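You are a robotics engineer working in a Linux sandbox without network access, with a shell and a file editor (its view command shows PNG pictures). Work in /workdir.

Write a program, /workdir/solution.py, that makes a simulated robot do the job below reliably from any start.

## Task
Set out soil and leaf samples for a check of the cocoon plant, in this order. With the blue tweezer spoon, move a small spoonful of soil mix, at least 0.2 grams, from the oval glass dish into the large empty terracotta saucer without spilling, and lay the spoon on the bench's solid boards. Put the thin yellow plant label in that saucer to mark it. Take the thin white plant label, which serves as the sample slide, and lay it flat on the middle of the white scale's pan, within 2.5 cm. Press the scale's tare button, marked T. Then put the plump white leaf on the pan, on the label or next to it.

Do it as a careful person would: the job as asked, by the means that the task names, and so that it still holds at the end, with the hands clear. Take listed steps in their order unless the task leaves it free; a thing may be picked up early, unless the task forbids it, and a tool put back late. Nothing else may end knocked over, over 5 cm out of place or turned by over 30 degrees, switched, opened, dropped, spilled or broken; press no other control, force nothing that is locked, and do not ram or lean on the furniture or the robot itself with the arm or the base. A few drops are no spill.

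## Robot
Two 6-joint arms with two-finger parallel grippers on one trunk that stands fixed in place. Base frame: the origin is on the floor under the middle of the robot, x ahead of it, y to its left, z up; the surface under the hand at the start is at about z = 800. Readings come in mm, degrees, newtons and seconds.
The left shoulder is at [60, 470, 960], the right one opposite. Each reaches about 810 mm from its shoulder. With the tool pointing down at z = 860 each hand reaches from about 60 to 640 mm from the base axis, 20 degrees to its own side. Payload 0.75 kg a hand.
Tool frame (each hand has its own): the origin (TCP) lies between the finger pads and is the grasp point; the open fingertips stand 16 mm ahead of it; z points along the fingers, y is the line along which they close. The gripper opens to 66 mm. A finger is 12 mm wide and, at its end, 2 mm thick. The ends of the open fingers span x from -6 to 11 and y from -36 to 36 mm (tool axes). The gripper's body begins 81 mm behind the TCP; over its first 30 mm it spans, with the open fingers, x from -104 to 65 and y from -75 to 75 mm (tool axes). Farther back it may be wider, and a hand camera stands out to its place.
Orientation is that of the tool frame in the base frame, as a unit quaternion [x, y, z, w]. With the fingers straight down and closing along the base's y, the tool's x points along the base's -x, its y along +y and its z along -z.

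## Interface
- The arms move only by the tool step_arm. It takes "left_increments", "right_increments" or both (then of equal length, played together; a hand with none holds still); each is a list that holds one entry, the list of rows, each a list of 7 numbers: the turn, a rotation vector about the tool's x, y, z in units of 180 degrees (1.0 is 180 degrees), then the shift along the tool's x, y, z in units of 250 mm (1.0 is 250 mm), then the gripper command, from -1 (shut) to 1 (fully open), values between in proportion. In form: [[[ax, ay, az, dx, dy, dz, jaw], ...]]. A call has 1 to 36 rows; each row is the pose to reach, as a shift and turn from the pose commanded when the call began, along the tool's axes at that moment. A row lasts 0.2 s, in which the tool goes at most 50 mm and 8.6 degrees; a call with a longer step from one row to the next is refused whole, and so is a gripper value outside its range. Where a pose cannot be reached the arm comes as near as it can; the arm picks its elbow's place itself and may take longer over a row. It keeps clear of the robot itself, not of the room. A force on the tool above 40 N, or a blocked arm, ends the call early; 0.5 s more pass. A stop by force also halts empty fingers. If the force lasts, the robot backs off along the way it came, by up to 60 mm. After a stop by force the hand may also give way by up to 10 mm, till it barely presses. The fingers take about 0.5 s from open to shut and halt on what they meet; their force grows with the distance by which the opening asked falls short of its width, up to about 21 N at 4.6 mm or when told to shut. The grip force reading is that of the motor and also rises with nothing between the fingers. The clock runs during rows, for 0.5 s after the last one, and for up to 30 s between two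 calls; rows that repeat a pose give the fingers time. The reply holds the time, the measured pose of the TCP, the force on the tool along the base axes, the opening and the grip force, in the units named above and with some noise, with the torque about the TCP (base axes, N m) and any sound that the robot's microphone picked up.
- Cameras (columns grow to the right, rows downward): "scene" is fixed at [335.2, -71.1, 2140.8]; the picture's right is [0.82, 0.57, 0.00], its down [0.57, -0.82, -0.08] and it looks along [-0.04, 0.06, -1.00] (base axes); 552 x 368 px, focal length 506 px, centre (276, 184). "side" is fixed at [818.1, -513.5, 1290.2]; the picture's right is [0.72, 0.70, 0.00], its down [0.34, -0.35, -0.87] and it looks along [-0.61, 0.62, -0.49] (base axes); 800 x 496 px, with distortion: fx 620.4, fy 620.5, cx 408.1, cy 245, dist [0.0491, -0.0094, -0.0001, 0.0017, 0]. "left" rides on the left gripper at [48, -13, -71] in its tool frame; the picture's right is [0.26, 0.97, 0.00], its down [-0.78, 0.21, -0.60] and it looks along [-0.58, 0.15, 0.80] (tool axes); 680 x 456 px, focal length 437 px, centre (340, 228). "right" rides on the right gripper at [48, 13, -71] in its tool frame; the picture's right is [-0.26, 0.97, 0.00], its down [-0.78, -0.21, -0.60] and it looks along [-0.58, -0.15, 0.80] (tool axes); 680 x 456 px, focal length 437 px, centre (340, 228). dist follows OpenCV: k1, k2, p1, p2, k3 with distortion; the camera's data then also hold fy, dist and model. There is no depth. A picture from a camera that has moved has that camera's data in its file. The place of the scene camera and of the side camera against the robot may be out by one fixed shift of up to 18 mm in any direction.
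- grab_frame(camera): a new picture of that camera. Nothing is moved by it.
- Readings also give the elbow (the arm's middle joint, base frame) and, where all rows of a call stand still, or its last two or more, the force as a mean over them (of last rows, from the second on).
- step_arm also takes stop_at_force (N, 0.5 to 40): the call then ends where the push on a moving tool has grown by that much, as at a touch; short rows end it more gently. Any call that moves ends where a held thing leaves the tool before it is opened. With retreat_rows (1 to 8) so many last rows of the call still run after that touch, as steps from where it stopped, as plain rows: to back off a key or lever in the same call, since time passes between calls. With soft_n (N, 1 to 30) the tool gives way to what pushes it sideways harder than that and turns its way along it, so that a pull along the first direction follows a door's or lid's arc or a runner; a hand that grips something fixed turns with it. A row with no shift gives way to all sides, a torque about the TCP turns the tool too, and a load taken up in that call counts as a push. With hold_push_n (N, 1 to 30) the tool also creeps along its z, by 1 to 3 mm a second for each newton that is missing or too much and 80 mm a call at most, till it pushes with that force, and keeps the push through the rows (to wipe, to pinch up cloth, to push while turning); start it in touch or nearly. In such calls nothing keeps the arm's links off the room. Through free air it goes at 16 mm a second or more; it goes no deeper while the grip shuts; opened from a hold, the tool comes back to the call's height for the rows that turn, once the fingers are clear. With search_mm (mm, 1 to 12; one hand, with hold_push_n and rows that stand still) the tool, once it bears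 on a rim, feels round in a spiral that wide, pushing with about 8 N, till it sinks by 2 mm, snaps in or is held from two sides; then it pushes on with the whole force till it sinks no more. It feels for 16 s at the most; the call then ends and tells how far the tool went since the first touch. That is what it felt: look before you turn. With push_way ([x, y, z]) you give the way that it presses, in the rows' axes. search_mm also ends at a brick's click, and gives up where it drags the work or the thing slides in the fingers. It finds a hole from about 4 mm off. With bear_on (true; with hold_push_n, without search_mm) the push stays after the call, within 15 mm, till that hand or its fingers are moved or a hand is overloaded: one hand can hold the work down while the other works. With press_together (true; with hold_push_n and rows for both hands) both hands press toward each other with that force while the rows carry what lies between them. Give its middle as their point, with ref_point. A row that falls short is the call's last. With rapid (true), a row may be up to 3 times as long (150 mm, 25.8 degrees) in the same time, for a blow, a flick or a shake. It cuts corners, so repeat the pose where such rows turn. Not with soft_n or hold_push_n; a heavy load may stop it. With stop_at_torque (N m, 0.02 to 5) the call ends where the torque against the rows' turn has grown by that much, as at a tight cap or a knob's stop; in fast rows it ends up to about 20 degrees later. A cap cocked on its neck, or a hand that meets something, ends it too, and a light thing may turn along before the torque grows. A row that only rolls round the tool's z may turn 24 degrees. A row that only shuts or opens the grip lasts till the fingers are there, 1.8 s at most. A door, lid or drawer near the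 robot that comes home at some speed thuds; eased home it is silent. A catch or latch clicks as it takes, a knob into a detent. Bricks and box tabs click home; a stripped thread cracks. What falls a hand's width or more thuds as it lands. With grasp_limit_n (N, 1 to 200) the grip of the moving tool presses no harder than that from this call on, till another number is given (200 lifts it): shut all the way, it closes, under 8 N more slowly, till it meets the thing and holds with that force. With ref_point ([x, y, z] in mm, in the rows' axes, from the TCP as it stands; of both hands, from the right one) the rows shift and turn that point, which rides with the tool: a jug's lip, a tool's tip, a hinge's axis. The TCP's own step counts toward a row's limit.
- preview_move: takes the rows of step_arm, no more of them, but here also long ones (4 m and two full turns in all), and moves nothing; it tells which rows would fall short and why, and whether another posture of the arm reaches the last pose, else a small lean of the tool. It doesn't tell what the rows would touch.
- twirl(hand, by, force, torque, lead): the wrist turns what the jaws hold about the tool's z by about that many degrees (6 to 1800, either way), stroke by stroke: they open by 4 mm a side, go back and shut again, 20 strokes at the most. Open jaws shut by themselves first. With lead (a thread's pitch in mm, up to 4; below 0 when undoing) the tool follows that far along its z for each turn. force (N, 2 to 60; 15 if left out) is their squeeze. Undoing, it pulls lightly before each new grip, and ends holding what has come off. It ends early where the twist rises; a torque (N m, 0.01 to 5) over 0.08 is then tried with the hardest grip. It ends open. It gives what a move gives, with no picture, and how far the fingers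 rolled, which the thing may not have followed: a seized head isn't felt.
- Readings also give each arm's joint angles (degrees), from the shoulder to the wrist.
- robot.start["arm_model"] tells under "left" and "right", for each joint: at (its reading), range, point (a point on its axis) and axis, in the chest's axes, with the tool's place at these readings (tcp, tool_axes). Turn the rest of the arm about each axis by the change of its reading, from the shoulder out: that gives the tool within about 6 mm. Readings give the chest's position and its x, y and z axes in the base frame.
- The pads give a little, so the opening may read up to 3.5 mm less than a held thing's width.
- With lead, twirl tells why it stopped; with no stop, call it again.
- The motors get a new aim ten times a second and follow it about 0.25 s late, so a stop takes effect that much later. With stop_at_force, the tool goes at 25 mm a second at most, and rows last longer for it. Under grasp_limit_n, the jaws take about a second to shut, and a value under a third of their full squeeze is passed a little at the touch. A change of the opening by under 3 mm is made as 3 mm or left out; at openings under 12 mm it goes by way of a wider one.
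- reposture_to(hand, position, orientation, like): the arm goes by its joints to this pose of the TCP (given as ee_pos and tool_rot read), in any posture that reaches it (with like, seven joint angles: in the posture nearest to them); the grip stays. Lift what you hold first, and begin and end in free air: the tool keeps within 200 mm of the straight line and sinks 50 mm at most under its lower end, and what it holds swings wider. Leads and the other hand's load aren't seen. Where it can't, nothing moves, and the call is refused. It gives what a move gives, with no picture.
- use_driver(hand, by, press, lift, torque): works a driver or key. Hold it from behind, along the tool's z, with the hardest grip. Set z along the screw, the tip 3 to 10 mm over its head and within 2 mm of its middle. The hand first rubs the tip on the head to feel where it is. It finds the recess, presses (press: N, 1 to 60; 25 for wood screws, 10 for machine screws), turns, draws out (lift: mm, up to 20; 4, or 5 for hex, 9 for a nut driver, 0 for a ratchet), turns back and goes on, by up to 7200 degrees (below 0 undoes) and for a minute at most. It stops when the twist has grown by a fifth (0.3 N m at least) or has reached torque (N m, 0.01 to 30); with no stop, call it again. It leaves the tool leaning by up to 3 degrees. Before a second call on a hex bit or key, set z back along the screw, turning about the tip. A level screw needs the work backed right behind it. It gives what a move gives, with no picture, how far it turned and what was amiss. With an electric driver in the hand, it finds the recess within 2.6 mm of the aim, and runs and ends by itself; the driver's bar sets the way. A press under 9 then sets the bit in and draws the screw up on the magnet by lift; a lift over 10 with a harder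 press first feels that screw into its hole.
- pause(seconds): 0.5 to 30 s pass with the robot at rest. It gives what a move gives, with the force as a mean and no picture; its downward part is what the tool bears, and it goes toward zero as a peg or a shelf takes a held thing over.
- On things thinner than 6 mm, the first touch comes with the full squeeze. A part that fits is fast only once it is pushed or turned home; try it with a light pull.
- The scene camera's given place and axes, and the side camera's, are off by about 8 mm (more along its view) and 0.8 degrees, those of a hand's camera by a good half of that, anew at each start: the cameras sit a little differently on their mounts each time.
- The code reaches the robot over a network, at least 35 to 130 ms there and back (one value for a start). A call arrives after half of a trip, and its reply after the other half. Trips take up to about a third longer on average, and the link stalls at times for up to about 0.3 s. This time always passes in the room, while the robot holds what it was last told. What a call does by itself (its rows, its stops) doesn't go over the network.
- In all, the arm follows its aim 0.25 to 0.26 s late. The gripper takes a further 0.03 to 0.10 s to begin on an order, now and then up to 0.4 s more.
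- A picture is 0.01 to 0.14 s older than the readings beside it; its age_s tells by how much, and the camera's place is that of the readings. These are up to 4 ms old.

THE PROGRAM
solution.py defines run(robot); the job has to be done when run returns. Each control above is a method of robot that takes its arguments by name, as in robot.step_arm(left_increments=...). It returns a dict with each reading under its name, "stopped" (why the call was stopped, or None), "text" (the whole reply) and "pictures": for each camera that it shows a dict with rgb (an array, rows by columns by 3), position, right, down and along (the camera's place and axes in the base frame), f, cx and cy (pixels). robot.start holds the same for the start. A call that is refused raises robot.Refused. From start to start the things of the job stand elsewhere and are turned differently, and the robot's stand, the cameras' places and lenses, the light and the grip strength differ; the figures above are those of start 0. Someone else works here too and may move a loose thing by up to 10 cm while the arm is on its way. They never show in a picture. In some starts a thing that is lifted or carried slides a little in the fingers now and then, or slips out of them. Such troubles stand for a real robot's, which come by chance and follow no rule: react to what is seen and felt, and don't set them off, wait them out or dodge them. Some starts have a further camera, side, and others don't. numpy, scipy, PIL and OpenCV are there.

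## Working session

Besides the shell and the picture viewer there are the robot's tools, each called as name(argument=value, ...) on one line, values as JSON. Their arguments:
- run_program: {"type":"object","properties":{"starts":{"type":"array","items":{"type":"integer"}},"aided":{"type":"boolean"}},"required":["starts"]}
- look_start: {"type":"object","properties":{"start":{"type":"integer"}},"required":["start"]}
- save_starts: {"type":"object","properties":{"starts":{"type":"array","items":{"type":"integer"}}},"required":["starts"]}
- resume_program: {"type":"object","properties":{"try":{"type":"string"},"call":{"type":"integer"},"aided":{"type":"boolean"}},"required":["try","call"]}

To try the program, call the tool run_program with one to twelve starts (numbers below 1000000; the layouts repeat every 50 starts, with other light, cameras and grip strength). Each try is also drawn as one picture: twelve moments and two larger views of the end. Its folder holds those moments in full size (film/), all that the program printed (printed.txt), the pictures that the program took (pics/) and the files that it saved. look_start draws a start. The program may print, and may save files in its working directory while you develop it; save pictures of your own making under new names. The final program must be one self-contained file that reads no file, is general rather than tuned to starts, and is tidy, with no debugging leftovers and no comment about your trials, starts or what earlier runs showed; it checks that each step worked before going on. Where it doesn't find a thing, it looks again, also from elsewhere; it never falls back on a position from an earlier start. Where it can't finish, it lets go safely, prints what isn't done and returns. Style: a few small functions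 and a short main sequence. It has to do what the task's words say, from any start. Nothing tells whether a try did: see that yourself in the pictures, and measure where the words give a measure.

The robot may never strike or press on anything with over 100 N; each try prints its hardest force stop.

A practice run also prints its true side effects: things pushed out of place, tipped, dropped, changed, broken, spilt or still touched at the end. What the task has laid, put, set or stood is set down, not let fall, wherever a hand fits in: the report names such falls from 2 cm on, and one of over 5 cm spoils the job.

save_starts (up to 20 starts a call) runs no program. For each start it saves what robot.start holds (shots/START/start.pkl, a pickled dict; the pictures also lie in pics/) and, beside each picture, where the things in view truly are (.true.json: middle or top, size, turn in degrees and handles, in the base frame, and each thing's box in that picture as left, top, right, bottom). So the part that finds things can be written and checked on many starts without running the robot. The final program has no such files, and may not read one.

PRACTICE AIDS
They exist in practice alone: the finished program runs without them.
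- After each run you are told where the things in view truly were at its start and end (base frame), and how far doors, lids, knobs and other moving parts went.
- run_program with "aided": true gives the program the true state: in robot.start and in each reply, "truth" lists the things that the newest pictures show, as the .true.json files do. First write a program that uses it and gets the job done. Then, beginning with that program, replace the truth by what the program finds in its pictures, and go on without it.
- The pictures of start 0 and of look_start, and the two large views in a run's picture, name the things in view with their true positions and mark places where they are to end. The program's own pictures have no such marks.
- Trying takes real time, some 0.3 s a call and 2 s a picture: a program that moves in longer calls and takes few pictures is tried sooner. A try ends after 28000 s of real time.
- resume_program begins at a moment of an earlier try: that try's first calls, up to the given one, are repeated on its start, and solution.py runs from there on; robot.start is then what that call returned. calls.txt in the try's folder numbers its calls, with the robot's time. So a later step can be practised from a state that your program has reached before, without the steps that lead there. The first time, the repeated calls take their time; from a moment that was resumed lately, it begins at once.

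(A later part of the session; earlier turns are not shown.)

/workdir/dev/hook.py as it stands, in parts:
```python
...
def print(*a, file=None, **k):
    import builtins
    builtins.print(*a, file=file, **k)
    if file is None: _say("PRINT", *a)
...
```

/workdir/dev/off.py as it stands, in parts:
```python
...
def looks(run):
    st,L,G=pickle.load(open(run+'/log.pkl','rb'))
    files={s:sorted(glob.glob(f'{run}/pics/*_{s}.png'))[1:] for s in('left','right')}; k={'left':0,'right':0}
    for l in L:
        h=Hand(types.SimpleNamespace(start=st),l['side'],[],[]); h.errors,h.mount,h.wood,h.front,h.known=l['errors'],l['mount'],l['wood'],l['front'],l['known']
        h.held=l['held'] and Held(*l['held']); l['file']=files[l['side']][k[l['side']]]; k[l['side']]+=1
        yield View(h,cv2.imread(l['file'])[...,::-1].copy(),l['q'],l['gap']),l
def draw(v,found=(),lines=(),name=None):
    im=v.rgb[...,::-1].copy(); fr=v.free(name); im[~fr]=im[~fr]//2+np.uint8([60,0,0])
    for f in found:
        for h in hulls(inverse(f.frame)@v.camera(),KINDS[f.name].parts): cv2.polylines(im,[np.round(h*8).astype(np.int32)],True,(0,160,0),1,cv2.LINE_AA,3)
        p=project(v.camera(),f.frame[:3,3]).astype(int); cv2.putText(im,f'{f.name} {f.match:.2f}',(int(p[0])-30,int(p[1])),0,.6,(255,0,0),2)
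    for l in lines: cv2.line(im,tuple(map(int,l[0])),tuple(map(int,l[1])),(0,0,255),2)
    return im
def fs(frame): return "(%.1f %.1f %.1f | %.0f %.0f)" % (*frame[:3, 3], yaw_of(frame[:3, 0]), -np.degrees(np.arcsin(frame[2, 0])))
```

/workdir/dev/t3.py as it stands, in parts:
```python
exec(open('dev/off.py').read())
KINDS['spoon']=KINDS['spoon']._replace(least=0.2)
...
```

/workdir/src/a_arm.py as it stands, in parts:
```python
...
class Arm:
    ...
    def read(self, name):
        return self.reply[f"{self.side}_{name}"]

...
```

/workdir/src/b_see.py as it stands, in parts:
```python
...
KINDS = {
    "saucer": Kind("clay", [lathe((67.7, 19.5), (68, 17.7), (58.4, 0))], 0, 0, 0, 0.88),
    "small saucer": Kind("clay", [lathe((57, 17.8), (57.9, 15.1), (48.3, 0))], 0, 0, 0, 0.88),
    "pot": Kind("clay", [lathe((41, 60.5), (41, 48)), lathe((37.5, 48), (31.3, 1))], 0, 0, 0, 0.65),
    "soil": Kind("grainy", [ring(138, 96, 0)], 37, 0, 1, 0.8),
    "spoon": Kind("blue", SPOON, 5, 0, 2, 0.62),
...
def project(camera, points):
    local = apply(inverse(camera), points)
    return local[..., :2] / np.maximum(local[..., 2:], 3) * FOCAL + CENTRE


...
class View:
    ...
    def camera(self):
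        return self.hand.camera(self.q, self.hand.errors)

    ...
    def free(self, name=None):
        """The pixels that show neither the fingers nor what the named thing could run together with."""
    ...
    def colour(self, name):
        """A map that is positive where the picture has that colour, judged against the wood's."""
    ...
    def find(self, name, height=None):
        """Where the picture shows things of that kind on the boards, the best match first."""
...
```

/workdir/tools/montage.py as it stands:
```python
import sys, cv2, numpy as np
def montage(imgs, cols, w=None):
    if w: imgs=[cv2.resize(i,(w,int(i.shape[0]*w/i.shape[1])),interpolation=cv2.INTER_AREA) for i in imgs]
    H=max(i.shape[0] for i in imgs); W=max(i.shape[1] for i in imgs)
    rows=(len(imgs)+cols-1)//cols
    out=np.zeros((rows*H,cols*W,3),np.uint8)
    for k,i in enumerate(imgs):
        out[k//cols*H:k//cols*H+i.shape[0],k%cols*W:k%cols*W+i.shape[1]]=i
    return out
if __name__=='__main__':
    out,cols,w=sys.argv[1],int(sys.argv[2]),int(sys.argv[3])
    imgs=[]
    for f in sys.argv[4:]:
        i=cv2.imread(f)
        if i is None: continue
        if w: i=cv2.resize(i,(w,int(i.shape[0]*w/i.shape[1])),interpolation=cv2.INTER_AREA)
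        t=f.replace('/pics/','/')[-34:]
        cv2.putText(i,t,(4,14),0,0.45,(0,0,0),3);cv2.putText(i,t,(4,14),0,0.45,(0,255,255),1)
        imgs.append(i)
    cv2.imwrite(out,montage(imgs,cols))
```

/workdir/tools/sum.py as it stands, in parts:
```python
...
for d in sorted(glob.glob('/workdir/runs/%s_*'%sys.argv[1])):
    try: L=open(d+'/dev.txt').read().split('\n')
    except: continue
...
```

run_program(starts=[17,47,32,23,29,31,33,44,45,20,63,2], aided=true)

```text
start 17: the program ran to its end; ended at 438 s after 238 calls; force stops 0; side effects: none; picture: runs/029_start17/film.png
truly, at the start (base frame, mm): tweezer spoon middle [335.0, -304.0, 805.0], turned 88.0 degrees; oval glass dish middle [460.0, -5.0, 826.0], turned 0.0 degrees; pot saucer middle [480.0, -210.0, 810.0], turned -90.0 degrees; potting bench top [510.0, -50.0, 800.0], turned -90.0 degrees; plant label middle [620.0, -180.0, 861.0], turned 0.0 degrees; plant label middle [626.0, 170.0, 848.0], turned 0.0 degrees; kitchen scale pan top [458.0, 240.0, 818.0], turned -90.0 degrees; kitchen scale tare button middle [354.0, 185.0, 819.0], slid to -0.0 (shut 0.0, open 2.0); cocoon plant leaf middle [685.0, 250.0, 805.0], turned 6.0 degrees; kitchen scale middle [440.0, 240.0, 809.0], turned -90.0 degrees; sprung prong of the tweezer spoon middle [327.0, -332.0, 805.0], turned to -0.0 degrees (shut 0.0, open 15.0); little terracotta pot middle [620.0, -180.0, 830.0], turned -90.0 degrees; shrivelled leaf middle [593.0, -282.0, 803.0], turned -55.0 degrees; little terracotta pot middle [670.0, 170.0, 830.0], turned -90.0 degrees
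truly, at the end (base frame, mm): tweezer spoon middle [335.0, -305.0, 805.0], turned 99.0 degrees; oval glass dish middle [460.0, -5.0, 826.0], turned 0.0 degrees; pot saucer middle [480.0, -210.0, 810.0], turned -90.0 degrees; potting bench top [510.0, -50.0, 800.0], turned -90.0 degrees; plant label middle [477.0, -215.0, 805.0], turned -14.0 degrees; plant label middle [457.0, 240.0, 818.0], turned 0.0 degrees; kitchen scale pan top [458.0, 240.0, 818.0], turned -90.0 degrees; kitchen scale tare button middle [354.0, 185.0, 819.0], slid to -0.0 (shut 0.0, open 2.0); cocoon plant leaf middle [458.0, 263.0, 823.0], turned 32.0 degrees; sprung prong of the tweezer spoon middle [333.0, -333.0, 805.0], turned to -0.0 degrees (shut 0.0, open 15.0); kitchen scale middle [440.0, 240.0, 809.0], turned -90.0 degrees; cream glazed pot middle [625.0, -435.0, 858.0], turned -90.0 degrees; shrivelled leaf middle [593.0, -282.0, 803.0], turned -55.0 degrees; lid middle [650.0, 505.0, 894.0], turned -90.0 degrees; fertiliser jar middle [650.0, 505.0, 849.0], turned -90.0 degrees
truly, parts that move: kitchen scale tare button slides from 0 (shut) to 2 (open) mm: -0 at the start, -0 to 1 on the way, -0 at the end; sprung prong of the tweezer spoon turns from 0 (shut) to 15 (open) degrees: -0 at the start, -0 to -0 on the way, -0 at the end; tool drawer slides from 0 (shut) to 320 (open) mm: 0 at the start, 0 to 0 on the way, 0 at the end; dial turns from 0 (shut) to 355 (open) degrees: 0 at the start, 0 to 0 on the way, 0 at the end; label drawer slides from 0 (shut) to 320 (open) mm: 0 at the start, 0 to 0 on the way, 0 at the end
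mark_saucer: the yellow label is not between the fingers
All done.

start 47: the program ran to its end; ended at 391 s after 199 calls; force stops 0; side effects: none; picture: runs/029_start47/film.png
truly, at the start (base frame, mm): tweezer spoon middle [320.0, -219.0, 805.0], turned 91.0 degrees; oval glass dish middle [460.0, -5.0, 826.0], turned 0.0 degrees; pot saucer middle [480.0, -210.0, 810.0], turned -90.0 degrees; potting bench top [510.0, -50.0, 800.0], turned -90.0 degrees; plant label middle [620.0, -180.0, 861.0], turned 0.0 degrees; plant label middle [626.0, 170.0, 848.0], turned 0.0 degrees; kitchen scale pan top [458.0, 240.0, 818.0], turned -90.0 degrees; kitchen scale tare button middle [354.0, 185.0, 819.0], slid to -0.0 (shut 0.0, open 2.0); cocoon plant leaf middle [659.0, 241.0, 805.0], turned -16.0 degrees; sprung prong of the tweezer spoon middle [314.0, -247.0, 805.0], turned to -0.0 degrees (shut 0.0, open 15.0); kitchen scale middle [440.0, 240.0, 809.0], turned -90.0 degrees; little terracotta pot middle [620.0, -180.0, 830.0], turned -90.0 degrees; tool drawer middle [466.0, -50.0, 705.0], slid to 0.0 (shut 0.0, open 320.0); shrivelled leaf middle [593.0, -282.0, 803.0], turned -55.0 degrees; little terracotta pot middle [670.0, 170.0, 830.0], turned -90.0 degrees
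truly, at the end (base frame, mm): tweezer spoon middle [321.0, -223.0, 805.0], turned 99.0 degrees; oval glass dish middle [460.0, -5.0, 826.0], turned 0.0 degrees; pot saucer middle [480.0, -210.0, 810.0], turned -90.0 degrees; potting bench top [510.0, -50.0, 800.0], turned -90.0 degrees; plant label middle [473.0, -216.0, 805.0], turned -31.0 degrees; plant label middle [460.0, 239.0, 818.0], turned 0.0 degrees; kitchen scale pan top [458.0, 240.0, 818.0], turned -90.0 degrees; kitchen scale tare button middle [354.0, 185.0, 819.0], slid to -0.0 (shut 0.0, open 2.0); cocoon plant leaf middle [457.0, 218.0, 823.0], turned -1.0 degrees; sprung prong of the tweezer spoon middle [318.0, -251.0, 805.0], turned to -0.0 degrees (shut 0.0, open 15.0); kitchen scale middle [440.0, 240.0, 809.0], turned -90.0 degrees; cream glazed pot middle [625.0, -435.0, 858.0], turned -90.0 degrees; shrivelled leaf middle [593.0, -282.0, 803.0], turned -55.0 degrees; lid middle [650.0, 505.0, 894.0], turned -90.0 degrees; fertiliser jar middle [650.0, 505.0, 849.0], turned -90.0 degrees; little terracotta pot middle [620.0, -180.0, 830.0], turned -90.0 degrees
truly, parts that move: kitchen scale tare button slides from 0 (shut) to 2 (open) mm: -0 at the start, -0 to 2 on the way, -0 at the end; sprung prong of the tweezer spoon turns from 0 (shut) to 15 (open) degrees: -0 at the start, -0 to -0 on the way, -0 at the end; tool drawer slides from 0 (shut) to 320 (open) mm: 0 at the start, 0 to 0 on the way, 0 at the end; cloth drawer slides from 0 (shut) to 320 (open) mm: 0 at the start, 0 to 0 on the way, 0 at the end; label drawer slides from 0 (shut) to 320 (open) mm: 0 at the start, 0 to 0 on the way, 0 at the end
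All done.

start 32: the program ran to its end; ended at 417 s after 218 calls; force stops 0; side effects: none; picture: runs/029_start32/film.png
truly, at the start (base frame, mm): tweezer spoon middle [343.0, -173.0, 805.0], turned 55.0 degrees; oval glass dish middle [460.0, 45.0, 826.0], turned 0.0 degrees; pot saucer middle [490.0, -192.0, 810.0], turned 84.0 degrees; potting bench top [510.0, 0.0, 800.0], turned -90.0 degrees; plant label middle [620.0, -130.0, 861.0], turned 0.0 degrees; plant label middle [626.0, 220.0, 848.0], turned 0.0 degrees; kitchen scale pan top [458.0, 290.0, 818.0], turned -90.0 degrees; kitchen scale tare button middle [354.0, 235.0, 819.0], slid to -0.0 (shut 0.0, open 2.0); cocoon plant leaf middle [581.0, 415.0, 805.0], turned 41.0 degrees; kitchen scale middle [440.0, 290.0, 809.0], turned -90.0 degrees; sprung prong of the tweezer spoon middle [322.0, -192.0, 805.0], turned to -0.0 degrees (shut 0.0, open 15.0); tool drawer middle [466.0, 0.0, 705.0], slid to 0.0 (shut 0.0, open 320.0); little terracotta pot middle [670.0, 220.0, 830.0], turned -90.0 degrees; little terracotta pot middle [620.0, -130.0, 830.0], turned -90.0 degrees; shrivelled leaf middle [593.0, -232.0, 803.0], turned -55.0 degrees; fertiliser saucer middle [675.0, 390.0, 809.0], turned -90.0 degrees
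truly, at the end (base frame, mm): tweezer spoon middle [349.0, -178.0, 805.0], turned 99.0 degrees; oval glass dish middle [460.0, 45.0, 826.0], turned 0.0 degrees; pot saucer middle [492.0, -188.0, 810.0], turned 84.0 degrees; potting bench top [510.0, 0.0, 800.0], turned -90.0 degrees; plant label middle [489.0, -198.0, 811.0], turned -17.0 degrees; plant label middle [459.0, 289.0, 818.0], turned -1.0 degrees; kitchen scale pan top [458.0, 290.0, 818.0], turned -90.0 degrees; kitchen scale tare button middle [354.0, 235.0, 819.0], slid to -0.0 (shut 0.0, open 2.0); cocoon plant leaf middle [458.0, 307.0, 823.0], turned 1.0 degrees; kitchen scale middle [440.0, 290.0, 809.0], turned -90.0 degrees; sprung prong of the tweezer spoon middle [347.0, -206.0, 805.0], turned to -0.0 degrees (shut 0.0, open 15.0); cream glazed pot middle [625.0, -385.0, 858.0], turned -90.0 degrees; lid middle [650.0, 555.0, 894.0], turned -90.0 degrees; shrivelled leaf middle [593.0, -232.0, 803.0], turned -55.0 degrees; label drawer middle [467.0, 538.0, 705.0], slid to 0.0 (shut 0.0, open 320.0); cloth drawer middle [467.0, -533.0, 705.0], slid to 0.0 (shut 0.0, open 320.0)
truly, parts that move: kitchen scale tare button slides from 0 (shut) to 2 (open) mm: -0 at the start, -0 to 1.6 on the way, -0 at the end; sprung prong of the tweezer spoon turns from 0 (shut) to 15 (open) degrees: -0 at the start, -0 to -0 on the way, -0 at the end; tool drawer slides from 0 (shut) to 320 (open) mm: 0 at the start, 0 to 0 on the way, 0 at the end; label drawer slides from 0 (shut) to 320 (open) mm: 0 at the start, 0 to 0 on the way, 0 at the end; cloth drawer slides from 0 (shut) to 320 (open) mm: 0 at the start, 0 to 0 on the way, 0 at the end
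All done.

start 23: the program ran to its end; ended at 403 s after 208 calls; force stops 0; side effects: none; picture: runs/029_start23/film.png
truly, at the start (base frame, mm): tweezer spoon middle [320.0, -257.0, 805.0], turned 117.0 degrees; oval glass dish middle [460.0, -55.0, 826.0], turned 0.0 degrees; pot saucer middle [488.0, -298.0, 810.0], turned 96.0 degrees; potting bench top [510.0, -100.0, 800.0], turned -90.0 degrees; plant label middle [620.0, -230.0, 861.0], turned 0.0 degrees; plant label middle [626.0, 120.0, 848.0], turned 0.0 degrees; kitchen scale pan top [458.0, 190.0, 818.0], turned -90.0 degrees; kitchen scale tare button middle [354.0, 135.0, 819.0], slid to -0.0 (shut 0.0, open 2.0); cocoon plant leaf middle [592.0, 292.0, 805.0], turned 88.0 degrees; kitchen scale middle [440.0, 190.0, 809.0], turned -90.0 degrees; sprung prong of the tweezer spoon middle [327.0, -284.0, 805.0], turned to -0.0 degrees (shut 0.0, open 15.0); little terracotta pot middle [620.0, -230.0, 830.0], turned -90.0 degrees; little terracotta pot middle [670.0, 120.0, 830.0], turned -90.0 degrees; shrivelled leaf middle [593.0, -332.0, 803.0], turned -55.0 degrees; fertiliser saucer middle [675.0, 290.0, 809.0], turned -90.0 degrees
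truly, at the end (base frame, mm): tweezer spoon middle [321.0, -261.0, 805.0], turned 99.0 degrees; oval glass dish middle [460.0, -55.0, 826.0], turned 0.0 degrees; pot saucer middle [488.0, -298.0, 810.0], turned 96.0 degrees; potting bench top [510.0, -100.0, 800.0], turned -90.0 degrees; plant label middle [486.0, -304.0, 805.0], turned 0.0 degrees; plant label middle [458.0, 190.0, 818.0], turned 27.0 degrees; kitchen scale pan top [458.0, 190.0, 818.0], turned -90.0 degrees; kitchen scale tare button middle [354.0, 135.0, 819.0], slid to -0.0 (shut 0.0, open 2.0); cocoon plant leaf middle [446.0, 202.0, 823.0], turned -151.0 degrees; sprung prong of the tweezer spoon middle [318.0, -289.0, 805.0], turned to -0.0 degrees (shut 0.0, open 15.0); kitchen scale middle [440.0, 190.0, 809.0], turned -90.0 degrees; lid middle [650.0, 455.0, 894.0], turned -90.0 degrees; shrivelled leaf middle [593.0, -332.0, 803.0], turned -55.0 degrees; cream glazed pot middle [625.0, -485.0, 858.0], turned -90.0 degrees; fertiliser jar middle [650.0, 455.0, 849.0], turned -90.0 degrees; little terracotta pot middle [620.0, -230.0, 830.0], turned -90.0 degrees
truly, parts that move: kitchen scale tare button slides from 0 (shut) to 2 (open) mm: -0 at the start, -0 to 1.3 on the way, -0 at the end; sprung prong of the tweezer spoon turns from 0 (shut) to 15 (open) degrees: -0 at the start, -0 to -0 on the way, -0 at the end; label drawer slides from 0 (shut) to 320 (open) mm: 0 at the start, 0 to 0 on the way, 0 at the end; tool drawer slides from 0 (shut) to 320 (open) mm: 0 at the start, 0 to 0 on the way, 0 at the end; dial turns from 0 (shut) to 355 (open) degrees: 0 at the start, 0 to 0 on the way, 0 at the end
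All done.

start 29: the program ran to its end; ended at 409 s after 213 calls; force stops 0; side effects: none; picture: runs/029_start29/film.png
truly, at the start (base frame, mm): tweezer spoon middle [293.0, -315.0, 805.0], turned 130.0 degrees; oval glass dish middle [410.0, -55.0, 826.0], turned 0.0 degrees; pot saucer middle [430.0, -260.0, 810.0], turned -90.0 degrees; plant label middle [570.0, -230.0, 861.0], turned 0.0 degrees; plant label middle [576.0, 120.0, 848.0], turned 0.0 degrees; kitchen scale pan top [408.0, 190.0, 818.0], turned -90.0 degrees; kitchen scale tare button middle [304.0, 135.0, 819.0], slid to -0.0 (shut 0.0, open 2.0); cocoon plant leaf middle [484.0, 300.0, 805.0], turned -171.0 degrees; little terracotta pot middle [570.0, -230.0, 830.0], turned -90.0 degrees; sprung prong of the tweezer spoon middle [306.0, -341.0, 805.0], turned to -0.0 degrees (shut 0.0, open 15.0); kitchen scale middle [390.0, 190.0, 809.0], turned -90.0 degrees; shrivelled leaf middle [543.0, -332.0, 803.0], turned -55.0 degrees; cream glazed pot middle [575.0, -485.0, 858.0], turned -90.0 degrees; little terracotta pot middle [620.0, 120.0, 830.0], turned -90.0 degrees; large terracotta pot middle [758.0, -361.0, 849.0], turned -90.0 degrees
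truly, at the end (base frame, mm): tweezer spoon middle [291.0, -322.0, 805.0], turned 100.0 degrees; oval glass dish middle [410.0, -55.0, 826.0], turned 0.0 degrees; pot saucer middle [430.0, -260.0, 810.0], turned -90.0 degrees; potting bench top [460.0, -100.0, 800.0], turned -90.0 degrees; plant label middle [426.0, -268.0, 805.0], turned -14.0 degrees; plant label middle [410.0, 189.0, 818.0], turned -2.0 degrees; kitchen scale pan top [408.0, 190.0, 818.0], turned -90.0 degrees; kitchen scale tare button middle [304.0, 135.0, 819.0], slid to -0.0 (shut 0.0, open 2.0); cocoon plant leaf middle [410.0, 209.0, 823.0], turned 178.0 degrees; sprung prong of the tweezer spoon middle [290.0, -350.0, 805.0], turned to -0.0 degrees (shut 0.0, open 15.0); kitchen scale middle [390.0, 190.0, 809.0], turned -90.0 degrees; lid middle [600.0, 455.0, 894.0], turned -90.0 degrees; shrivelled leaf middle [543.0, -332.0, 803.0], turned -55.0 degrees; cream glazed pot middle [575.0, -485.0, 858.0], turned -90.0 degrees; fertiliser jar middle [600.0, 455.0, 849.0], turned -90.0 degrees; little terracotta pot middle [570.0, -230.0, 830.0], turned -90.0 degrees
truly, parts that move: kitchen scale tare button slides from 0 (shut) to 2 (open) mm: -0 at the start, -0 to 1.7 on the way, -0 at the end; sprung prong of the tweezer spoon turns from 0 (shut) to 15 (open) degrees: -0 at the start, -0 to -0 on the way, -0 at the end; tool drawer slides from 0 (shut) to 320 (open) mm: 0 at the start, 0 to 0 on the way, 0 at the end
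All done.

start 31: the program ran to its end; ended at 383 s after 191 calls; force stops 0; side effects: none; picture: runs/029_start31/film.png
truly, at the start (base frame, mm): tweezer spoon middle [311.0, -220.0, 805.0], turned 70.0 degrees; oval glass dish middle [479.0, -10.0, 826.0], turned -1.0 degrees; pot saucer middle [444.0, -236.0, 810.0], turned -89.0 degrees; potting bench top [460.0, -50.0, 800.0], turned -90.0 degrees; plant label middle [570.0, -180.0, 861.0], turned 0.0 degrees; plant label middle [576.0, 170.0, 848.0], turned 0.0 degrees; kitchen scale pan top [408.0, 240.0, 818.0], turned -90.0 degrees; kitchen scale tare button middle [304.0, 185.0, 819.0], slid to -0.0 (shut 0.0, open 2.0); cocoon plant leaf middle [527.0, 227.0, 805.0], turned 120.0 degrees; kitchen scale middle [390.0, 240.0, 809.0], turned -90.0 degrees; sprung prong of the tweezer spoon middle [295.0, -244.0, 805.0], turned to -0.0 degrees (shut 0.0, open 15.0); little terracotta pot middle [570.0, -180.0, 830.0], turned -90.0 degrees; little terracotta pot middle [620.0, 170.0, 830.0], turned -90.0 degrees; shrivelled leaf middle [543.0, -282.0, 803.0], turned -55.0 degrees
truly, at the end (base frame, mm): tweezer spoon middle [312.0, -222.0, 805.0], turned 100.0 degrees; oval glass dish middle [479.0, -10.0, 826.0], turned -1.0 degrees; pot saucer middle [444.0, -236.0, 810.0], turned -89.0 degrees; potting bench top [460.0, -50.0, 800.0], turned -90.0 degrees; plant label middle [439.0, -243.0, 805.0], turned -15.0 degrees; plant label middle [406.0, 238.0, 818.0], turned -2.0 degrees; kitchen scale pan top [408.0, 240.0, 818.0], turned -90.0 degrees; kitchen scale tare button middle [304.0, 185.0, 819.0], slid to -0.0 (shut 0.0, open 2.0); cocoon plant leaf middle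 [406.0, 260.0, 823.0], turned 178.0 degrees; sprung prong of the tweezer spoon middle [310.0, -250.0, 805.0], turned to -0.0 degrees (shut 0.0, open 15.0); kitchen scale middle [390.0, 240.0, 809.0], turned -90.0 degrees; cream glazed pot middle [575.0, -435.0, 858.0], turned -90.0 degrees; lid middle [600.0, 505.0, 894.0], turned -90.0 degrees; shrivelled leaf middle [543.0, -282.0, 803.0], turned -55.0 degrees; fertiliser jar middle [600.0, 505.0, 849.0], turned -90.0 degrees; fertiliser saucer middle [625.0, 340.0, 809.0], turned -90.0 degrees
truly, parts that move: kitchen scale tare button slides from 0 (shut) to 2 (open) mm: -0 at the start, -0 to 1.5 on the way, -0 at the end; sprung prong of the tweezer spoon turns from 0 (shut) to 15 (open) degrees: -0 at the start, -0 to -0 on the way, -0 at the end; tool drawer slides from 0 (shut) to 320 (open) mm: 0 at the start, 0 to 0 on the way, 0 at the end
All done.

start 33: the program ran to its end; ended at 399 s after 207 calls; force stops 0; side effects: none; picture: runs/029_start33/film.png
truly, at the start (base frame, mm): tweezer spoon middle [294.0, -184.0, 805.0], turned 103.0 degrees; oval glass dish middle [365.0, 57.0, 826.0], turned 6.0 degrees; pot saucer middle [430.0, -160.0, 810.0], turned -90.0 degrees; potting bench top [460.0, 0.0, 800.0], turned -90.0 degrees; plant label middle [570.0, -130.0, 861.0], turned 0.0 degrees; plant label middle [576.0, 220.0, 848.0], turned 0.0 degrees; kitchen scale pan top [408.0, 290.0, 818.0], turned -90.0 degrees; kitchen scale tare button middle [304.0, 235.0, 819.0], slid to -0.0 (shut 0.0, open 2.0); cocoon plant leaf middle [626.0, 297.0, 805.0], turned 172.0 degrees; sprung prong of the tweezer spoon middle [294.0, -212.0, 805.0], turned to -0.0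 degrees (shut 0.0, open 15.0); little terracotta pot middle [570.0, -130.0, 830.0], turned -90.0 degrees; kitchen scale middle [390.0, 290.0, 809.0], turned -90.0 degrees; shrivelled leaf middle [543.0, -232.0, 803.0], turned -55.0 degrees; cream glazed pot middle [575.0, -385.0, 858.0], turned -90.0 degrees; little terracotta pot middle [620.0, 220.0, 830.0], turned -90.0 degrees
truly, at the end (base frame, mm): tweezer spoon middle [293.0, -184.0, 805.0], turned 99.0 degrees; oval glass dish middle [365.0, 57.0, 826.0], turned 6.0 degrees; pot saucer middle [430.0, -159.0, 810.0], turned -90.0 degrees; potting bench top [460.0, 0.0, 800.0], turned -90.0 degrees; plant label middle [432.0, -175.0, 810.0], turned 6.0 degrees; plant label middle [410.0, 289.0, 818.0], turned 0.0 degrees; kitchen scale pan top [408.0, 290.0, 818.0], turned -90.0 degrees; kitchen scale tare button middle [304.0, 235.0, 819.0], slid to -0.0 (shut 0.0, open 2.0); cocoon plant leaf middle [404.0, 312.0, 823.0], turned -148.0 degrees; kitchen scale middle [390.0, 290.0, 809.0], turned -90.0 degrees; sprung prong of the tweezer spoon middle [291.0, -213.0, 805.0], turned to -0.0 degrees (shut 0.0, open 15.0); cream glazed pot middle [575.0, -385.0, 858.0], turned -90.0 degrees; lid middle [600.0, 555.0, 894.0], turned -90.0 degrees; shrivelled leaf middle [543.0, -232.0, 803.0], turned -55.0 degrees; pebble cup middle [575.0, -545.0, 838.0], turned -90.0 degrees; fertiliser jar middle [600.0, 555.0, 849.0], turned -90.0 degrees
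truly, parts that move: kitchen scale tare button slides from 0 (shut) to 2 (open) mm: -0 at the start, -0 to 2 on the way, -0 at the end; sprung prong of the tweezer spoon turns from 0 (shut) to 15 (open) degrees: -0 at the start, -0 to -0 on the way, -0 at the end; tool drawer slides from 0 (shut) to 320 (open) mm: 0 at the start, 0 to 0 on the way, 0 at the end
All done.

start 44: the program ran to its end; ended at 886 s after 487 calls; force stops 0; side effects: label doesn't lie flat; picture: runs/029_start44/film.png
truly, at the start (base frame, mm): tweezer spoon middle [295.0, -295.0, 805.0], turned 82.0 degrees; oval glass dish middle [410.0, -5.0, 826.0], turned 0.0 degrees; pot saucer middle [430.0, -210.0, 810.0], turned -90.0 degrees; potting bench top [460.0, -50.0, 800.0], turned -90.0 degrees; plant label middle [570.0, -180.0, 861.0], turned 0.0 degrees; plant label middle [576.0, 170.0, 848.0], turned 0.0 degrees; kitchen scale pan top [408.0, 240.0, 818.0], turned -90.0 degrees; kitchen scale tare button middle [304.0, 185.0, 819.0], slid to -0.0 (shut 0.0, open 2.0); cocoon plant leaf middle [616.0, 253.0, 805.0], turned -21.0 degrees; kitchen scale middle [390.0, 240.0, 809.0], turned -90.0 degrees; sprung prong of the tweezer spoon middle [285.0, -322.0, 805.0], turned to -0.0 degrees (shut 0.0, open 15.0); little terracotta pot middle [570.0, -180.0, 830.0], turned -90.0 degrees; little terracotta pot middle [620.0, 170.0, 830.0], turned -90.0 degrees; shrivelled leaf middle [543.0, -282.0, 803.0], turned -55.0 degrees; fertiliser saucer middle [625.0, 340.0, 809.0], turned -90.0 degrees; cream glazed pot middle [575.0, -435.0, 858.0], turned -90.0 degrees
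truly, at the end (base frame, mm): tweezer spoon middle [297.0, -295.0, 805.0], turned 100.0 degrees; oval glass dish middle [410.0, -5.0, 826.0], turned 0.0 degrees; pot saucer middle [430.0, -210.0, 810.0], turned -90.0 degrees; potting bench top [460.0, -50.0, 800.0], turned -90.0 degrees; plant label middle [430.0, -217.0, 805.0], turned -1.0 degrees; plant label middle [576.0, 170.0, 848.0], turned 0.0 degrees; kitchen scale pan top [408.0, 240.0, 818.0], turned -90.0 degrees; kitchen scale tare button middle [304.0, 185.0, 819.0], slid to -0.0 (shut 0.0, open 2.0); cocoon plant leaf middle [616.0, 253.0, 805.0], turned -21.0 degrees; sprung prong of the tweezer spoon middle [295.0, -323.0, 805.0], turned to -0.0 degrees (shut 0.0, open 15.0); kitchen scale middle [390.0, 240.0, 809.0], turned -90.0 degrees; cream glazed pot middle [575.0, -435.0, 858.0], turned -90.0 degrees; lid middle [600.0, 505.0, 894.0], turned -90.0 degrees; shrivelled leaf middle [543.0, -282.0, 803.0], turned -55.0 degrees; little terracotta pot middle [570.0, -180.0, 830.0], turned -90.0 degrees; pebble cup middle [575.0, -595.0, 838.0], turned -90.0 degrees
truly, parts that move: kitchen scale tare button slides from 0 (shut) to 2 (open) mm: -0 at the start, -0 to -0 on the way, -0 at the end; sprung prong of the tweezer spoon turns from 0 (shut) to 15 (open) degrees: -0 at the start, -0 to -0 on the way, -0 at the end; tool drawer slides from 0 (shut) to 320 (open) mm: 0 at the start, 0 to 0 on the way, 0 at the end
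lay_slide: the white label was not found
lay_slide: the white label was not found
lay_slide: the white label was not found
lay_slide: the white label was not found
lay_slide: the white label was not found
Not done: white label onto the pan, tare, leaf onto the pan

start 45: the program ran to its end; ended at 435 s after 219 calls; force stops 0; side effects: none; picture: runs/029_start45/film.png
truly, at the start (base frame, mm): tweezer spoon middle [277.0, -345.0, 805.0], turned 69.0 degrees; oval glass dish middle [359.0, -36.0, 826.0], turned 4.0 degrees; pot saucer middle [430.0, -260.0, 810.0], turned -90.0 degrees; potting bench top [460.0, -100.0, 800.0], turned -90.0 degrees; plant label middle [570.0, -230.0, 861.0], turned 0.0 degrees; plant label middle [576.0, 120.0, 848.0], turned 0.0 degrees; kitchen scale pan top [408.0, 190.0, 818.0], turned -90.0 degrees; kitchen scale tare button middle [304.0, 135.0, 819.0], slid to -0.0 (shut 0.0, open 2.0); cocoon plant leaf middle [543.0, 134.0, 805.0], turned -105.0 degrees; kitchen scale middle [390.0, 190.0, 809.0], turned -90.0 degrees; sprung prong of the tweezer spoon middle [261.0, -369.0, 805.0], turned to -0.0 degrees (shut 0.0, open 15.0); little terracotta pot middle [570.0, -230.0, 830.0], turned -90.0 degrees; shrivelled leaf middle [543.0, -332.0, 803.0], turned -55.0 degrees; little terracotta pot middle [620.0, 120.0, 830.0], turned -90.0 degrees
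truly, at the end (base frame, mm): tweezer spoon middle [281.0, -346.0, 805.0], turned 99.0 degrees; oval glass dish middle [359.0, -36.0, 826.0], turned 4.0 degrees; pot saucer middle [430.0, -260.0, 810.0], turned -90.0 degrees; plant label middle [429.0, -271.0, 805.0], turned 1.0 degrees; plant label middle [410.0, 188.0, 818.0], turned 0.0 degrees; kitchen scale pan top [408.0, 190.0, 818.0], turned -90.0 degrees; kitchen scale tare button middle [304.0, 135.0, 819.0], slid to -0.0 (shut 0.0, open 2.0); cocoon plant leaf middle [409.0, 212.0, 823.0], turned 0.0 degrees; sprung prong of the tweezer spoon middle [279.0, -374.0, 805.0], turned to -0.0 degrees (shut 0.0, open 15.0); kitchen scale middle [390.0, 190.0, 809.0], turned -90.0 degrees; lid middle [600.0, 455.0, 894.0], turned -90.0 degrees; shrivelled leaf middle [543.0, -332.0, 803.0], turned -55.0 degrees; cream glazed pot middle [575.0, -485.0, 858.0], turned -90.0 degrees; fertiliser jar middle [600.0, 455.0, 849.0], turned -90.0 degrees; little terracotta pot middle [570.0, -230.0, 830.0], turned -90.0 degrees; fertiliser saucer middle [625.0, 290.0, 809.0], turned -90.0 degrees
truly, parts that move: kitchen scale tare button slides from 0 (shut) to 2 (open) mm: -0 at the start, -0 to 1.6 on the way, -0 at the end; sprung prong of the tweezer spoon turns from 0 (shut) to 15 (open) degrees: -0 at the start, -0 to -0 on the way, -0 at the end; tool drawer slides from 0 (shut) to 320 (open) mm: 0 at the start, 0 to 0 on the way, 0 at the end
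All done.

start 20: the program ran to its end; ended at 823 s after 437 calls; force stops 0; side effects: label doesn't lie flat; picture: runs/029_start20/film.png
truly, at the start (base frame, mm): tweezer spoon middle [310.0, -334.0, 805.0], turned 101.0 degrees; oval glass dish middle [410.0, -5.0, 826.0], turned 0.0 degrees; pot saucer middle [432.0, -266.0, 810.0], turned 100.0 degrees; potting bench top [460.0, -50.0, 800.0], turned -90.0 degrees; plant label middle [570.0, -180.0, 861.0], turned 0.0 degrees; plant label middle [576.0, 170.0, 848.0], turned 0.0 degrees; kitchen scale pan top [408.0, 240.0, 818.0], turned -90.0 degrees; kitchen scale tare button middle [304.0, 185.0, 819.0], slid to -0.0 (shut 0.0, open 2.0); cocoon plant leaf middle [531.0, 309.0, 805.0], turned 88.0 degrees; kitchen scale middle [390.0, 240.0, 809.0], turned -90.0 degrees; little terracotta pot middle [570.0, -180.0, 830.0], turned -90.0 degrees; sprung prong of the tweezer spoon middle [309.0, -362.0, 805.0], turned to -0.0 degrees (shut 0.0, open 15.0); shrivelled leaf middle [543.0, -282.0, 803.0], turned -55.0 degrees; little terracotta pot middle [620.0, 170.0, 830.0], turned -90.0 degrees; fertiliser saucer middle [625.0, 340.0, 809.0], turned -90.0 degrees
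truly, at the end (base frame, mm): tweezer spoon middle [309.0, -337.0, 805.0], turned 100.0 degrees; oval glass dish middle [410.0, -5.0, 826.0], turned 0.0 degrees; pot saucer middle [432.0, -266.0, 810.0], turned 100.0 degrees; potting bench top [460.0, -50.0, 800.0], turned -90.0 degrees; plant label middle [432.0, -282.0, 809.0], turned -7.0 degrees; plant label middle [576.0, 170.0, 848.0], turned 0.0 degrees; kitchen scale pan top [408.0, 240.0, 818.0], turned -90.0 degrees; kitchen scale tare button middle [304.0, 185.0, 819.0], slid to -0.0 (shut 0.0, open 2.0); cocoon plant leaf middle [531.0, 309.0, 805.0], turned 88.0 degrees; sprung prong of the tweezer spoon middle [307.0, -365.0, 805.0], turned to -0.0 degrees (shut 0.0, open 15.0); kitchen scale middle [390.0, 240.0, 809.0], turned -90.0 degrees; cream glazed pot middle [575.0, -435.0, 858.0], turned -90.0 degrees; lid middle [600.0, 505.0, 894.0], turned -90.0 degrees; shrivelled leaf middle [543.0, -282.0, 803.0], turned -55.0 degrees; fertiliser jar middle [600.0, 505.0, 849.0], turned -90.0 degrees; little terracotta pot middle [570.0, -180.0, 830.0], turned -90.0 degrees
truly, parts that move: kitchen scale tare button slides from 0 (shut) to 2 (open) mm: -0 at the start, -0 to -0 on the way, -0 at the end; sprung prong of the tweezer spoon turns from 0 (shut) to 15 (open) degrees: -0 at the start, -0 to -0 on the way, -0 at the end; tool drawer slides from 0 (shut) to 320 (open) mm: 0 at the start, 0 to 0 on the way, 0 at the end
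lay_slide: the white label was not found
recover: 1.003030303030303 is not a number from -1 to 1
lay_slide: the white label was not found
recover: 1.003030303030303 is not a number from -1 to 1
lay_slide: the white label was not found
recover: 1.003030303030303 is not a number from -1 to 1
lay_slide: the white label was not found
recover: 1.003030303030303 is not a number from -1 to 1
lay_slide: the white label was not found
recover: 1.003030303030303 is not a number from -1 to 1
Not done: white label onto the pan, tare, leaf onto the pan

start 63: the program ran to its end; ended at 433 s after 218 calls; force stops 0; side effects: none; picture: runs/029_start63/film.png
truly, at the start (base frame, mm): tweezer spoon middle [286.0, -300.0, 805.0], turned 143.0 degrees; oval glass dish middle [410.0, -5.0, 826.0], turned 0.0 degrees; pot saucer middle [430.0, -210.0, 810.0], turned -90.0 degrees; potting bench top [460.0, -50.0, 800.0], turned -90.0 degrees; plant label middle [570.0, -180.0, 861.0], turned 0.0 degrees; plant label middle [576.0, 170.0, 848.0], turned 0.0 degrees; kitchen scale pan top [408.0, 240.0, 818.0], turned -90.0 degrees; kitchen scale tare button middle [304.0, 185.0, 819.0], slid to -0.0 (shut 0.0, open 2.0); cocoon plant leaf middle [628.0, 249.0, 805.0], turned 35.0 degrees; kitchen scale middle [390.0, 240.0, 809.0], turned -90.0 degrees; sprung prong of the tweezer spoon middle [304.0, -322.0, 805.0], turned to -0.0 degrees (shut 0.0, open 15.0); little terracotta pot middle [570.0, -180.0, 830.0], turned -90.0 degrees; shrivelled leaf middle [543.0, -282.0, 803.0], turned -55.0 degrees; little terracotta pot middle [620.0, 170.0, 830.0], turned -90.0 degrees; cream glazed pot middle [575.0, -435.0, 858.0], turned -90.0 degrees; fertiliser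 saucer middle [625.0, 340.0, 809.0], turned -90.0 degrees
truly, at the end (base frame, mm): tweezer spoon middle [284.0, -303.0, 805.0], turned 99.0 degrees; oval glass dish middle [410.0, -5.0, 826.0], turned 0.0 degrees; pot saucer middle [430.0, -210.0, 810.0], turned -90.0 degrees; potting bench top [460.0, -50.0, 800.0], turned -90.0 degrees; plant label middle [424.0, -215.0, 805.0], turned -30.0 degrees; plant label middle [410.0, 236.0, 818.0], turned 1.0 degrees; kitchen scale pan top [408.0, 240.0, 818.0], turned -90.0 degrees; kitchen scale tare button middle [304.0, 185.0, 819.0], slid to -0.0 (shut 0.0, open 2.0); cocoon plant leaf middle [406.0, 258.0, 823.0], turned -143.0 degrees; sprung prong of the tweezer spoon middle [282.0, -332.0, 805.0], turned to -0.0 degrees (shut 0.0, open 15.0); kitchen scale middle [390.0, 240.0, 809.0], turned -90.0 degrees; cream glazed pot middle [575.0, -435.0, 858.0], turned -90.0 degrees; shrivelled leaf middle [543.0, -282.0, 803.0], turned -55.0 degrees; fertiliser jar middle [600.0, 505.0, 849.0], turned -90.0 degrees; little terracotta pot middle [570.0, -180.0, 830.0], turned -90.0 degrees; fertiliser saucer middle [625.0, 340.0, 809.0], turned -90.0 degrees
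truly, parts that move: kitchen scale tare button slides from 0 (shut) to 2 (open) mm: -0 at the start, -0 to 1.5 on the way, -0 at the end; sprung prong of the tweezer spoon turns from 0 (shut) to 15 (open) degrees: -0 at the start, -0 to -0 on the way, -0 at the end; tool drawer slides from 0 (shut) to 320 (open) mm: 0 at the start, 0 to 0 on the way, 0 at the end
All done.

start 2: the program ran to its end; ended at 724 s after 412 calls; force stops 0; side effects: label doesn't lie flat; picture: runs/029_start2/film.png
truly, at the start (base frame, mm): tweezer spoon middle [284.0, -196.0, 805.0], turned 107.0 degrees; oval glass dish middle [410.0, 45.0, 826.0], turned 0.0 degrees; pot saucer middle [431.0, -205.0, 810.0], turned -175.0 degrees; potting bench top [460.0, 0.0, 800.0], turned -90.0 degrees; plant label middle [570.0, -130.0, 861.0], turned 0.0 degrees; plant label middle [576.0, 220.0, 848.0], turned 0.0 degrees; kitchen scale pan top [408.0, 290.0, 818.0], turned -90.0 degrees; kitchen scale tare button middle [304.0, 235.0, 819.0], slid to -0.0 (shut 0.0, open 2.0); cocoon plant leaf middle [544.0, 244.0, 805.0], turned -35.0 degrees; kitchen scale middle [390.0, 290.0, 809.0], turned -90.0 degrees; sprung prong of the tweezer spoon middle [285.0, -224.0, 805.0], turned to -0.0 degrees (shut 0.0, open 15.0); little terracotta pot middle [570.0, -130.0, 830.0], turned -90.0 degrees; little terracotta pot middle [620.0, 220.0, 830.0], turned -90.0 degrees; tool drawer middle [416.0, 0.0, 705.0], slid to 0.0 (shut 0.0, open 320.0); shrivelled leaf middle [543.0, -232.0, 803.0], turned -55.0 degrees; fertiliser saucer middle [625.0, 390.0, 809.0], turned -90.0 degrees
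truly, at the end (base frame, mm): tweezer spoon middle [286.0, -197.0, 805.0], turned 99.0 degrees; oval glass dish middle [410.0, 45.0, 826.0], turned 0.0 degrees; pot saucer middle [431.0, -205.0, 810.0], turned -175.0 degrees; potting bench top [460.0, 0.0, 800.0], turned -90.0 degrees; plant label middle [423.0, -218.0, 809.0], turned -26.0 degrees; plant label middle [576.0, 220.0, 848.0], turned 0.0 degrees; kitchen scale pan top [408.0, 290.0, 818.0], turned -90.0 degrees; kitchen scale tare button middle [304.0, 235.0, 819.0], slid to -0.0 (shut 0.0, open 2.0); cocoon plant leaf middle [544.0, 244.0, 805.0], turned -35.0 degrees; kitchen scale middle [390.0, 290.0, 809.0], turned -90.0 degrees; sprung prong of the tweezer spoon middle [284.0, -225.0, 805.0], turned to -0.0 degrees (shut 0.0, open 15.0); cream glazed pot middle [575.0, -385.0, 858.0], turned -90.0 degrees; lid middle [600.0, 555.0, 894.0], turned -90.0 degrees; shrivelled leaf middle [543.0, -232.0, 803.0], turned -55.0 degrees; pebble cup middle [575.0, -545.0, 838.0], turned -90.0 degrees; fertiliser jar middle [600.0, 555.0, 849.0], turned -90.0 degrees
truly, parts that move: kitchen scale tare button slides from 0 (shut) to 2 (open) mm: -0 at the start, -0 to -0 on the way, -0 at the end; sprung prong of the tweezer spoon turns from 0 (shut) to 15 (open) degrees: -0 at the start, -0 to -0 on the way, -0 at the end; tool drawer slides from 0 (shut) to 320 (open) mm: 0 at the start, 0 to 0 on the way, 0 at the end
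mark_saucer: the yellow label was not found
mark_saucer: the yellow label was not found
mark_saucer: the yellow label was not found
mark_saucer: the yellow label was not found
mark_saucer: the yellow label was not found
Not done: yellow label into the saucer, white label onto the pan, tare, leaf onto the pan
```

```bash
cd /workdir && python3 tools/sum.py 029 | cut -c1-330; cat > dev/t1.py <<'E'
exec(open('dev/off.py').read())
ims=[]
for run,name,side in (('029_start44','white label','left'),('029_start20','white label','left'),('029_start2','yellow label','right')):
    KINDS[name]=KINDS[name]._replace(least=0.2); k=0
    print([x for x in open('runs/'+run+'/dev.txt') if 'survey '+side in x][0][:330])
    for v,l in looks('runs/'+run):
        if l['side']==side and 'look_at' in l['by'] and name in l['known'] and np.linalg.norm(project(v.camera(),l['known'][name][:3,3])-[340,140])<20:
            f=v.find(name); print(run,l['n'],[(round(s.match,2),fs(s.frame)) for s in f],v.hand.wood)
            if k==0:
                ims.append(draw(v,f[:1],name=name)); ims.append(np.dstack([((v.colour(KINDS[name].colour)>0)&v.free(name)).astype(np.uint8)*255]*3))
            k+=1
            if k>1: break
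for i,im in enumerate(ims): cv2.imwrite(f'/tmp/i{i}.png',im)
print(len(ims))
E
rm /tmp/i?.png; python3 dev/t1.py && python3 tools/montage.py view/a.png 2 560 /tmp/i[0-5].png
```

```text
17 (438s) Sr; g0; g573; g650; 89:PRINT mark_saucer: the yellow label is not between the fingers; g658; Sl; m154 [12 -0 ]; m156 [12 -0 ]; 205:room5; m564 [ 4 15 ]
2 (724s) Sr; g0; 37:~ tweezer spoon [284, -196, 805] -> [287, -195, 805] 106 0; g691; g683; 86:off[2.3 2.4 6.5]; g2118; Sr; Sr; 160:PRINT mark_saucer: the yellow label was not found; g2228; Sr; Sr; 222:PRINT mark_saucer: the yellow label was not found; g2155; Sr; Sr; 284:PRINT mark_saucer: the yellow label was not found; g2264; 
20 (823s) Sr; g0; g1101; g1155; Sl; Sl; Sl; 180:PRINT lay_slide: the white label was not found; 180:PRINT recover: 1.003030303030303 is not a number from -1 to 1; Sl; Sl; 241:PRINT lay_slide: the white label was not found; 241:PRINT recover: 1.003030303030303 is not a number from -1 to 1; Sl; Sl; 302:PRINT lay_slide: the white l
23 (403s) Sr; g0; g933; g934; Sl; m167 [10 5 ]; m169 [10 5 ]; m613 [-2 11 ]
29 (409s) Sr; g0; g575; g682; Sl; m169 [14 -2 ]; m171 [14 -2 ]; m720 [ 7 11 ]
31 (383s) Sr; g0; g1091; g1131; Sl; 129:~ white label [576, 170, 848] -> [572, 170, 848] 1 72; m158 [10 -1 ]; m158 [10 -0 ]; m641 [ 2 13 ]
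32 (416s) Sr; g0; g1468; g1472; 114:~ pot saucer [490, -192, 810] -> [492, -188, 810] 84 0; Sl; m159 [14 -1 ]; m164 [13 -0 ]; m653 [ 4 13 ]
33 (399s) Sr; g0; g700; g751; Sl; m166 [15 -0 ]; m165 [15 -1 ]; 180:room5; m593 [ 5 15 ]
44 (886s) Sr; g0; g276; g294; Sl; Sl; Sl; 187:PRINT lay_slide: the white label was not found; Sl; Sl; 265:PRINT lay_slide: the white label was not found; Sl; Sl; 341:PRINT lay_slide: the white label was not found; Sl; Sl; 413:PRINT lay_slide: the white label was not found; Sl; Sl; 478:PRINT lay_slide: the white label was not fou
45 (435s) Sr; g0; g507; g513; Sl; 141:off[-1.1 -1.4  3.6]; m164 [16 -2 ]; m162 [16 -3 ]; 199:~ cocoon plant leaf [543, 134, 805] -> [546, 133, 805] -106 37; m648 [ 6 16 ]
47 (391s) Sr; g0; g569; g611; Sl; m160 [15 -1 ]; m159 [13 -1 ]; m600 [ 4 -14 ]
63 (433s) Sr; g0; 48:tr soil m0.96 d12.8; g848; g790; Sl; 151:off[ 1.9 -1.6  3.7]; m161 [15 -4 ]; m159 [15 -4 ]; 196:~ cocoon plant leaf [628, 249, 805] -> [631, 248, 805] 75 29; m543 [ 6 12 ]
[118 242s] survey left front 223.8 cpu 26 small saucer 0.99 629,339; scale 1.00 394,240; leaf 0.90 619,253; white label 0.92 584,169; button 0.97 307,184; pot 0.82 625,169; soil 0.96 411,-3; pot 0.78 601,321; leaf 0.84 597,139; leaf 0.71 537,-129

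029_start44 127 [(np.float64(0.61), '(645.6 147.2 848.5 | 0 -76)'), (np.float64(0.33), '(508.7 86.6 848.5 | 18 -76)')] [198. 184. 172.]
029_start44 130 [(np.float64(0.77), '(590.8 165.7 848.5 | 10 -76)'), (np.float64(0.33), '(483.8 91.5 848.5 | 71 -76)')] [198. 184. 172.]
[119 242s] survey left front 224.8 cpu 27 scale 1.00 395,238; leaf 0.92 538,307; small saucer 0.99 631,338; pot 0.87 627,167; button 0.96 309,182; soil 0.96 413,-5; white label 0.87 591,166; pot 0.78 601,319; leaf 0.72 551,19; leaf 0.75 346,-0

029_start20 128 [(np.float64(0.31), '(513.9 79.1 848.5 | 21 -76)')] [182. 172. 157.]
029_start20 130 [(np.float64(0.59), '(620.6 156.5 848.5 | 10 -76)'), (np.float64(0.33), '(484.4 91.8 848.5 | 37 -76)'), (np.float64(0.26), '(506.7 284.0 848.5 | 110 -76)'), (np.float64(0.22), '(481.2 199.7 848.5 | -103 -76)')] [182. 172. 157.]
[24 43s] survey right front 220.5 cpu 9 saucer 0.99 433,-205; yellow label 0.97 576,-129; pot 0.87 573,-130; soil 0.96 412,47; spoon 0.92 284,-196; pot 0.76 440,-237; pot 0.84 740,-273; pot 0.73 416,-179; pot 0.65 412,-238

029_start2 74 [(np.float64(0.96), '(573.2 -130.2 861.0 | -0 -0)'), (np.float64(0.89), '(578.3 -130.2 861.0 | 180 -0)')] [172. 165. 154.]
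029_start2 101 [(np.float64(0.53), '(415.6 -222.3 861.0 | -15 -0)'), (np.float64(0.46), '(400.0 -217.5 861.0 | 158 -0)')] [172. 165. 154.]
6
```

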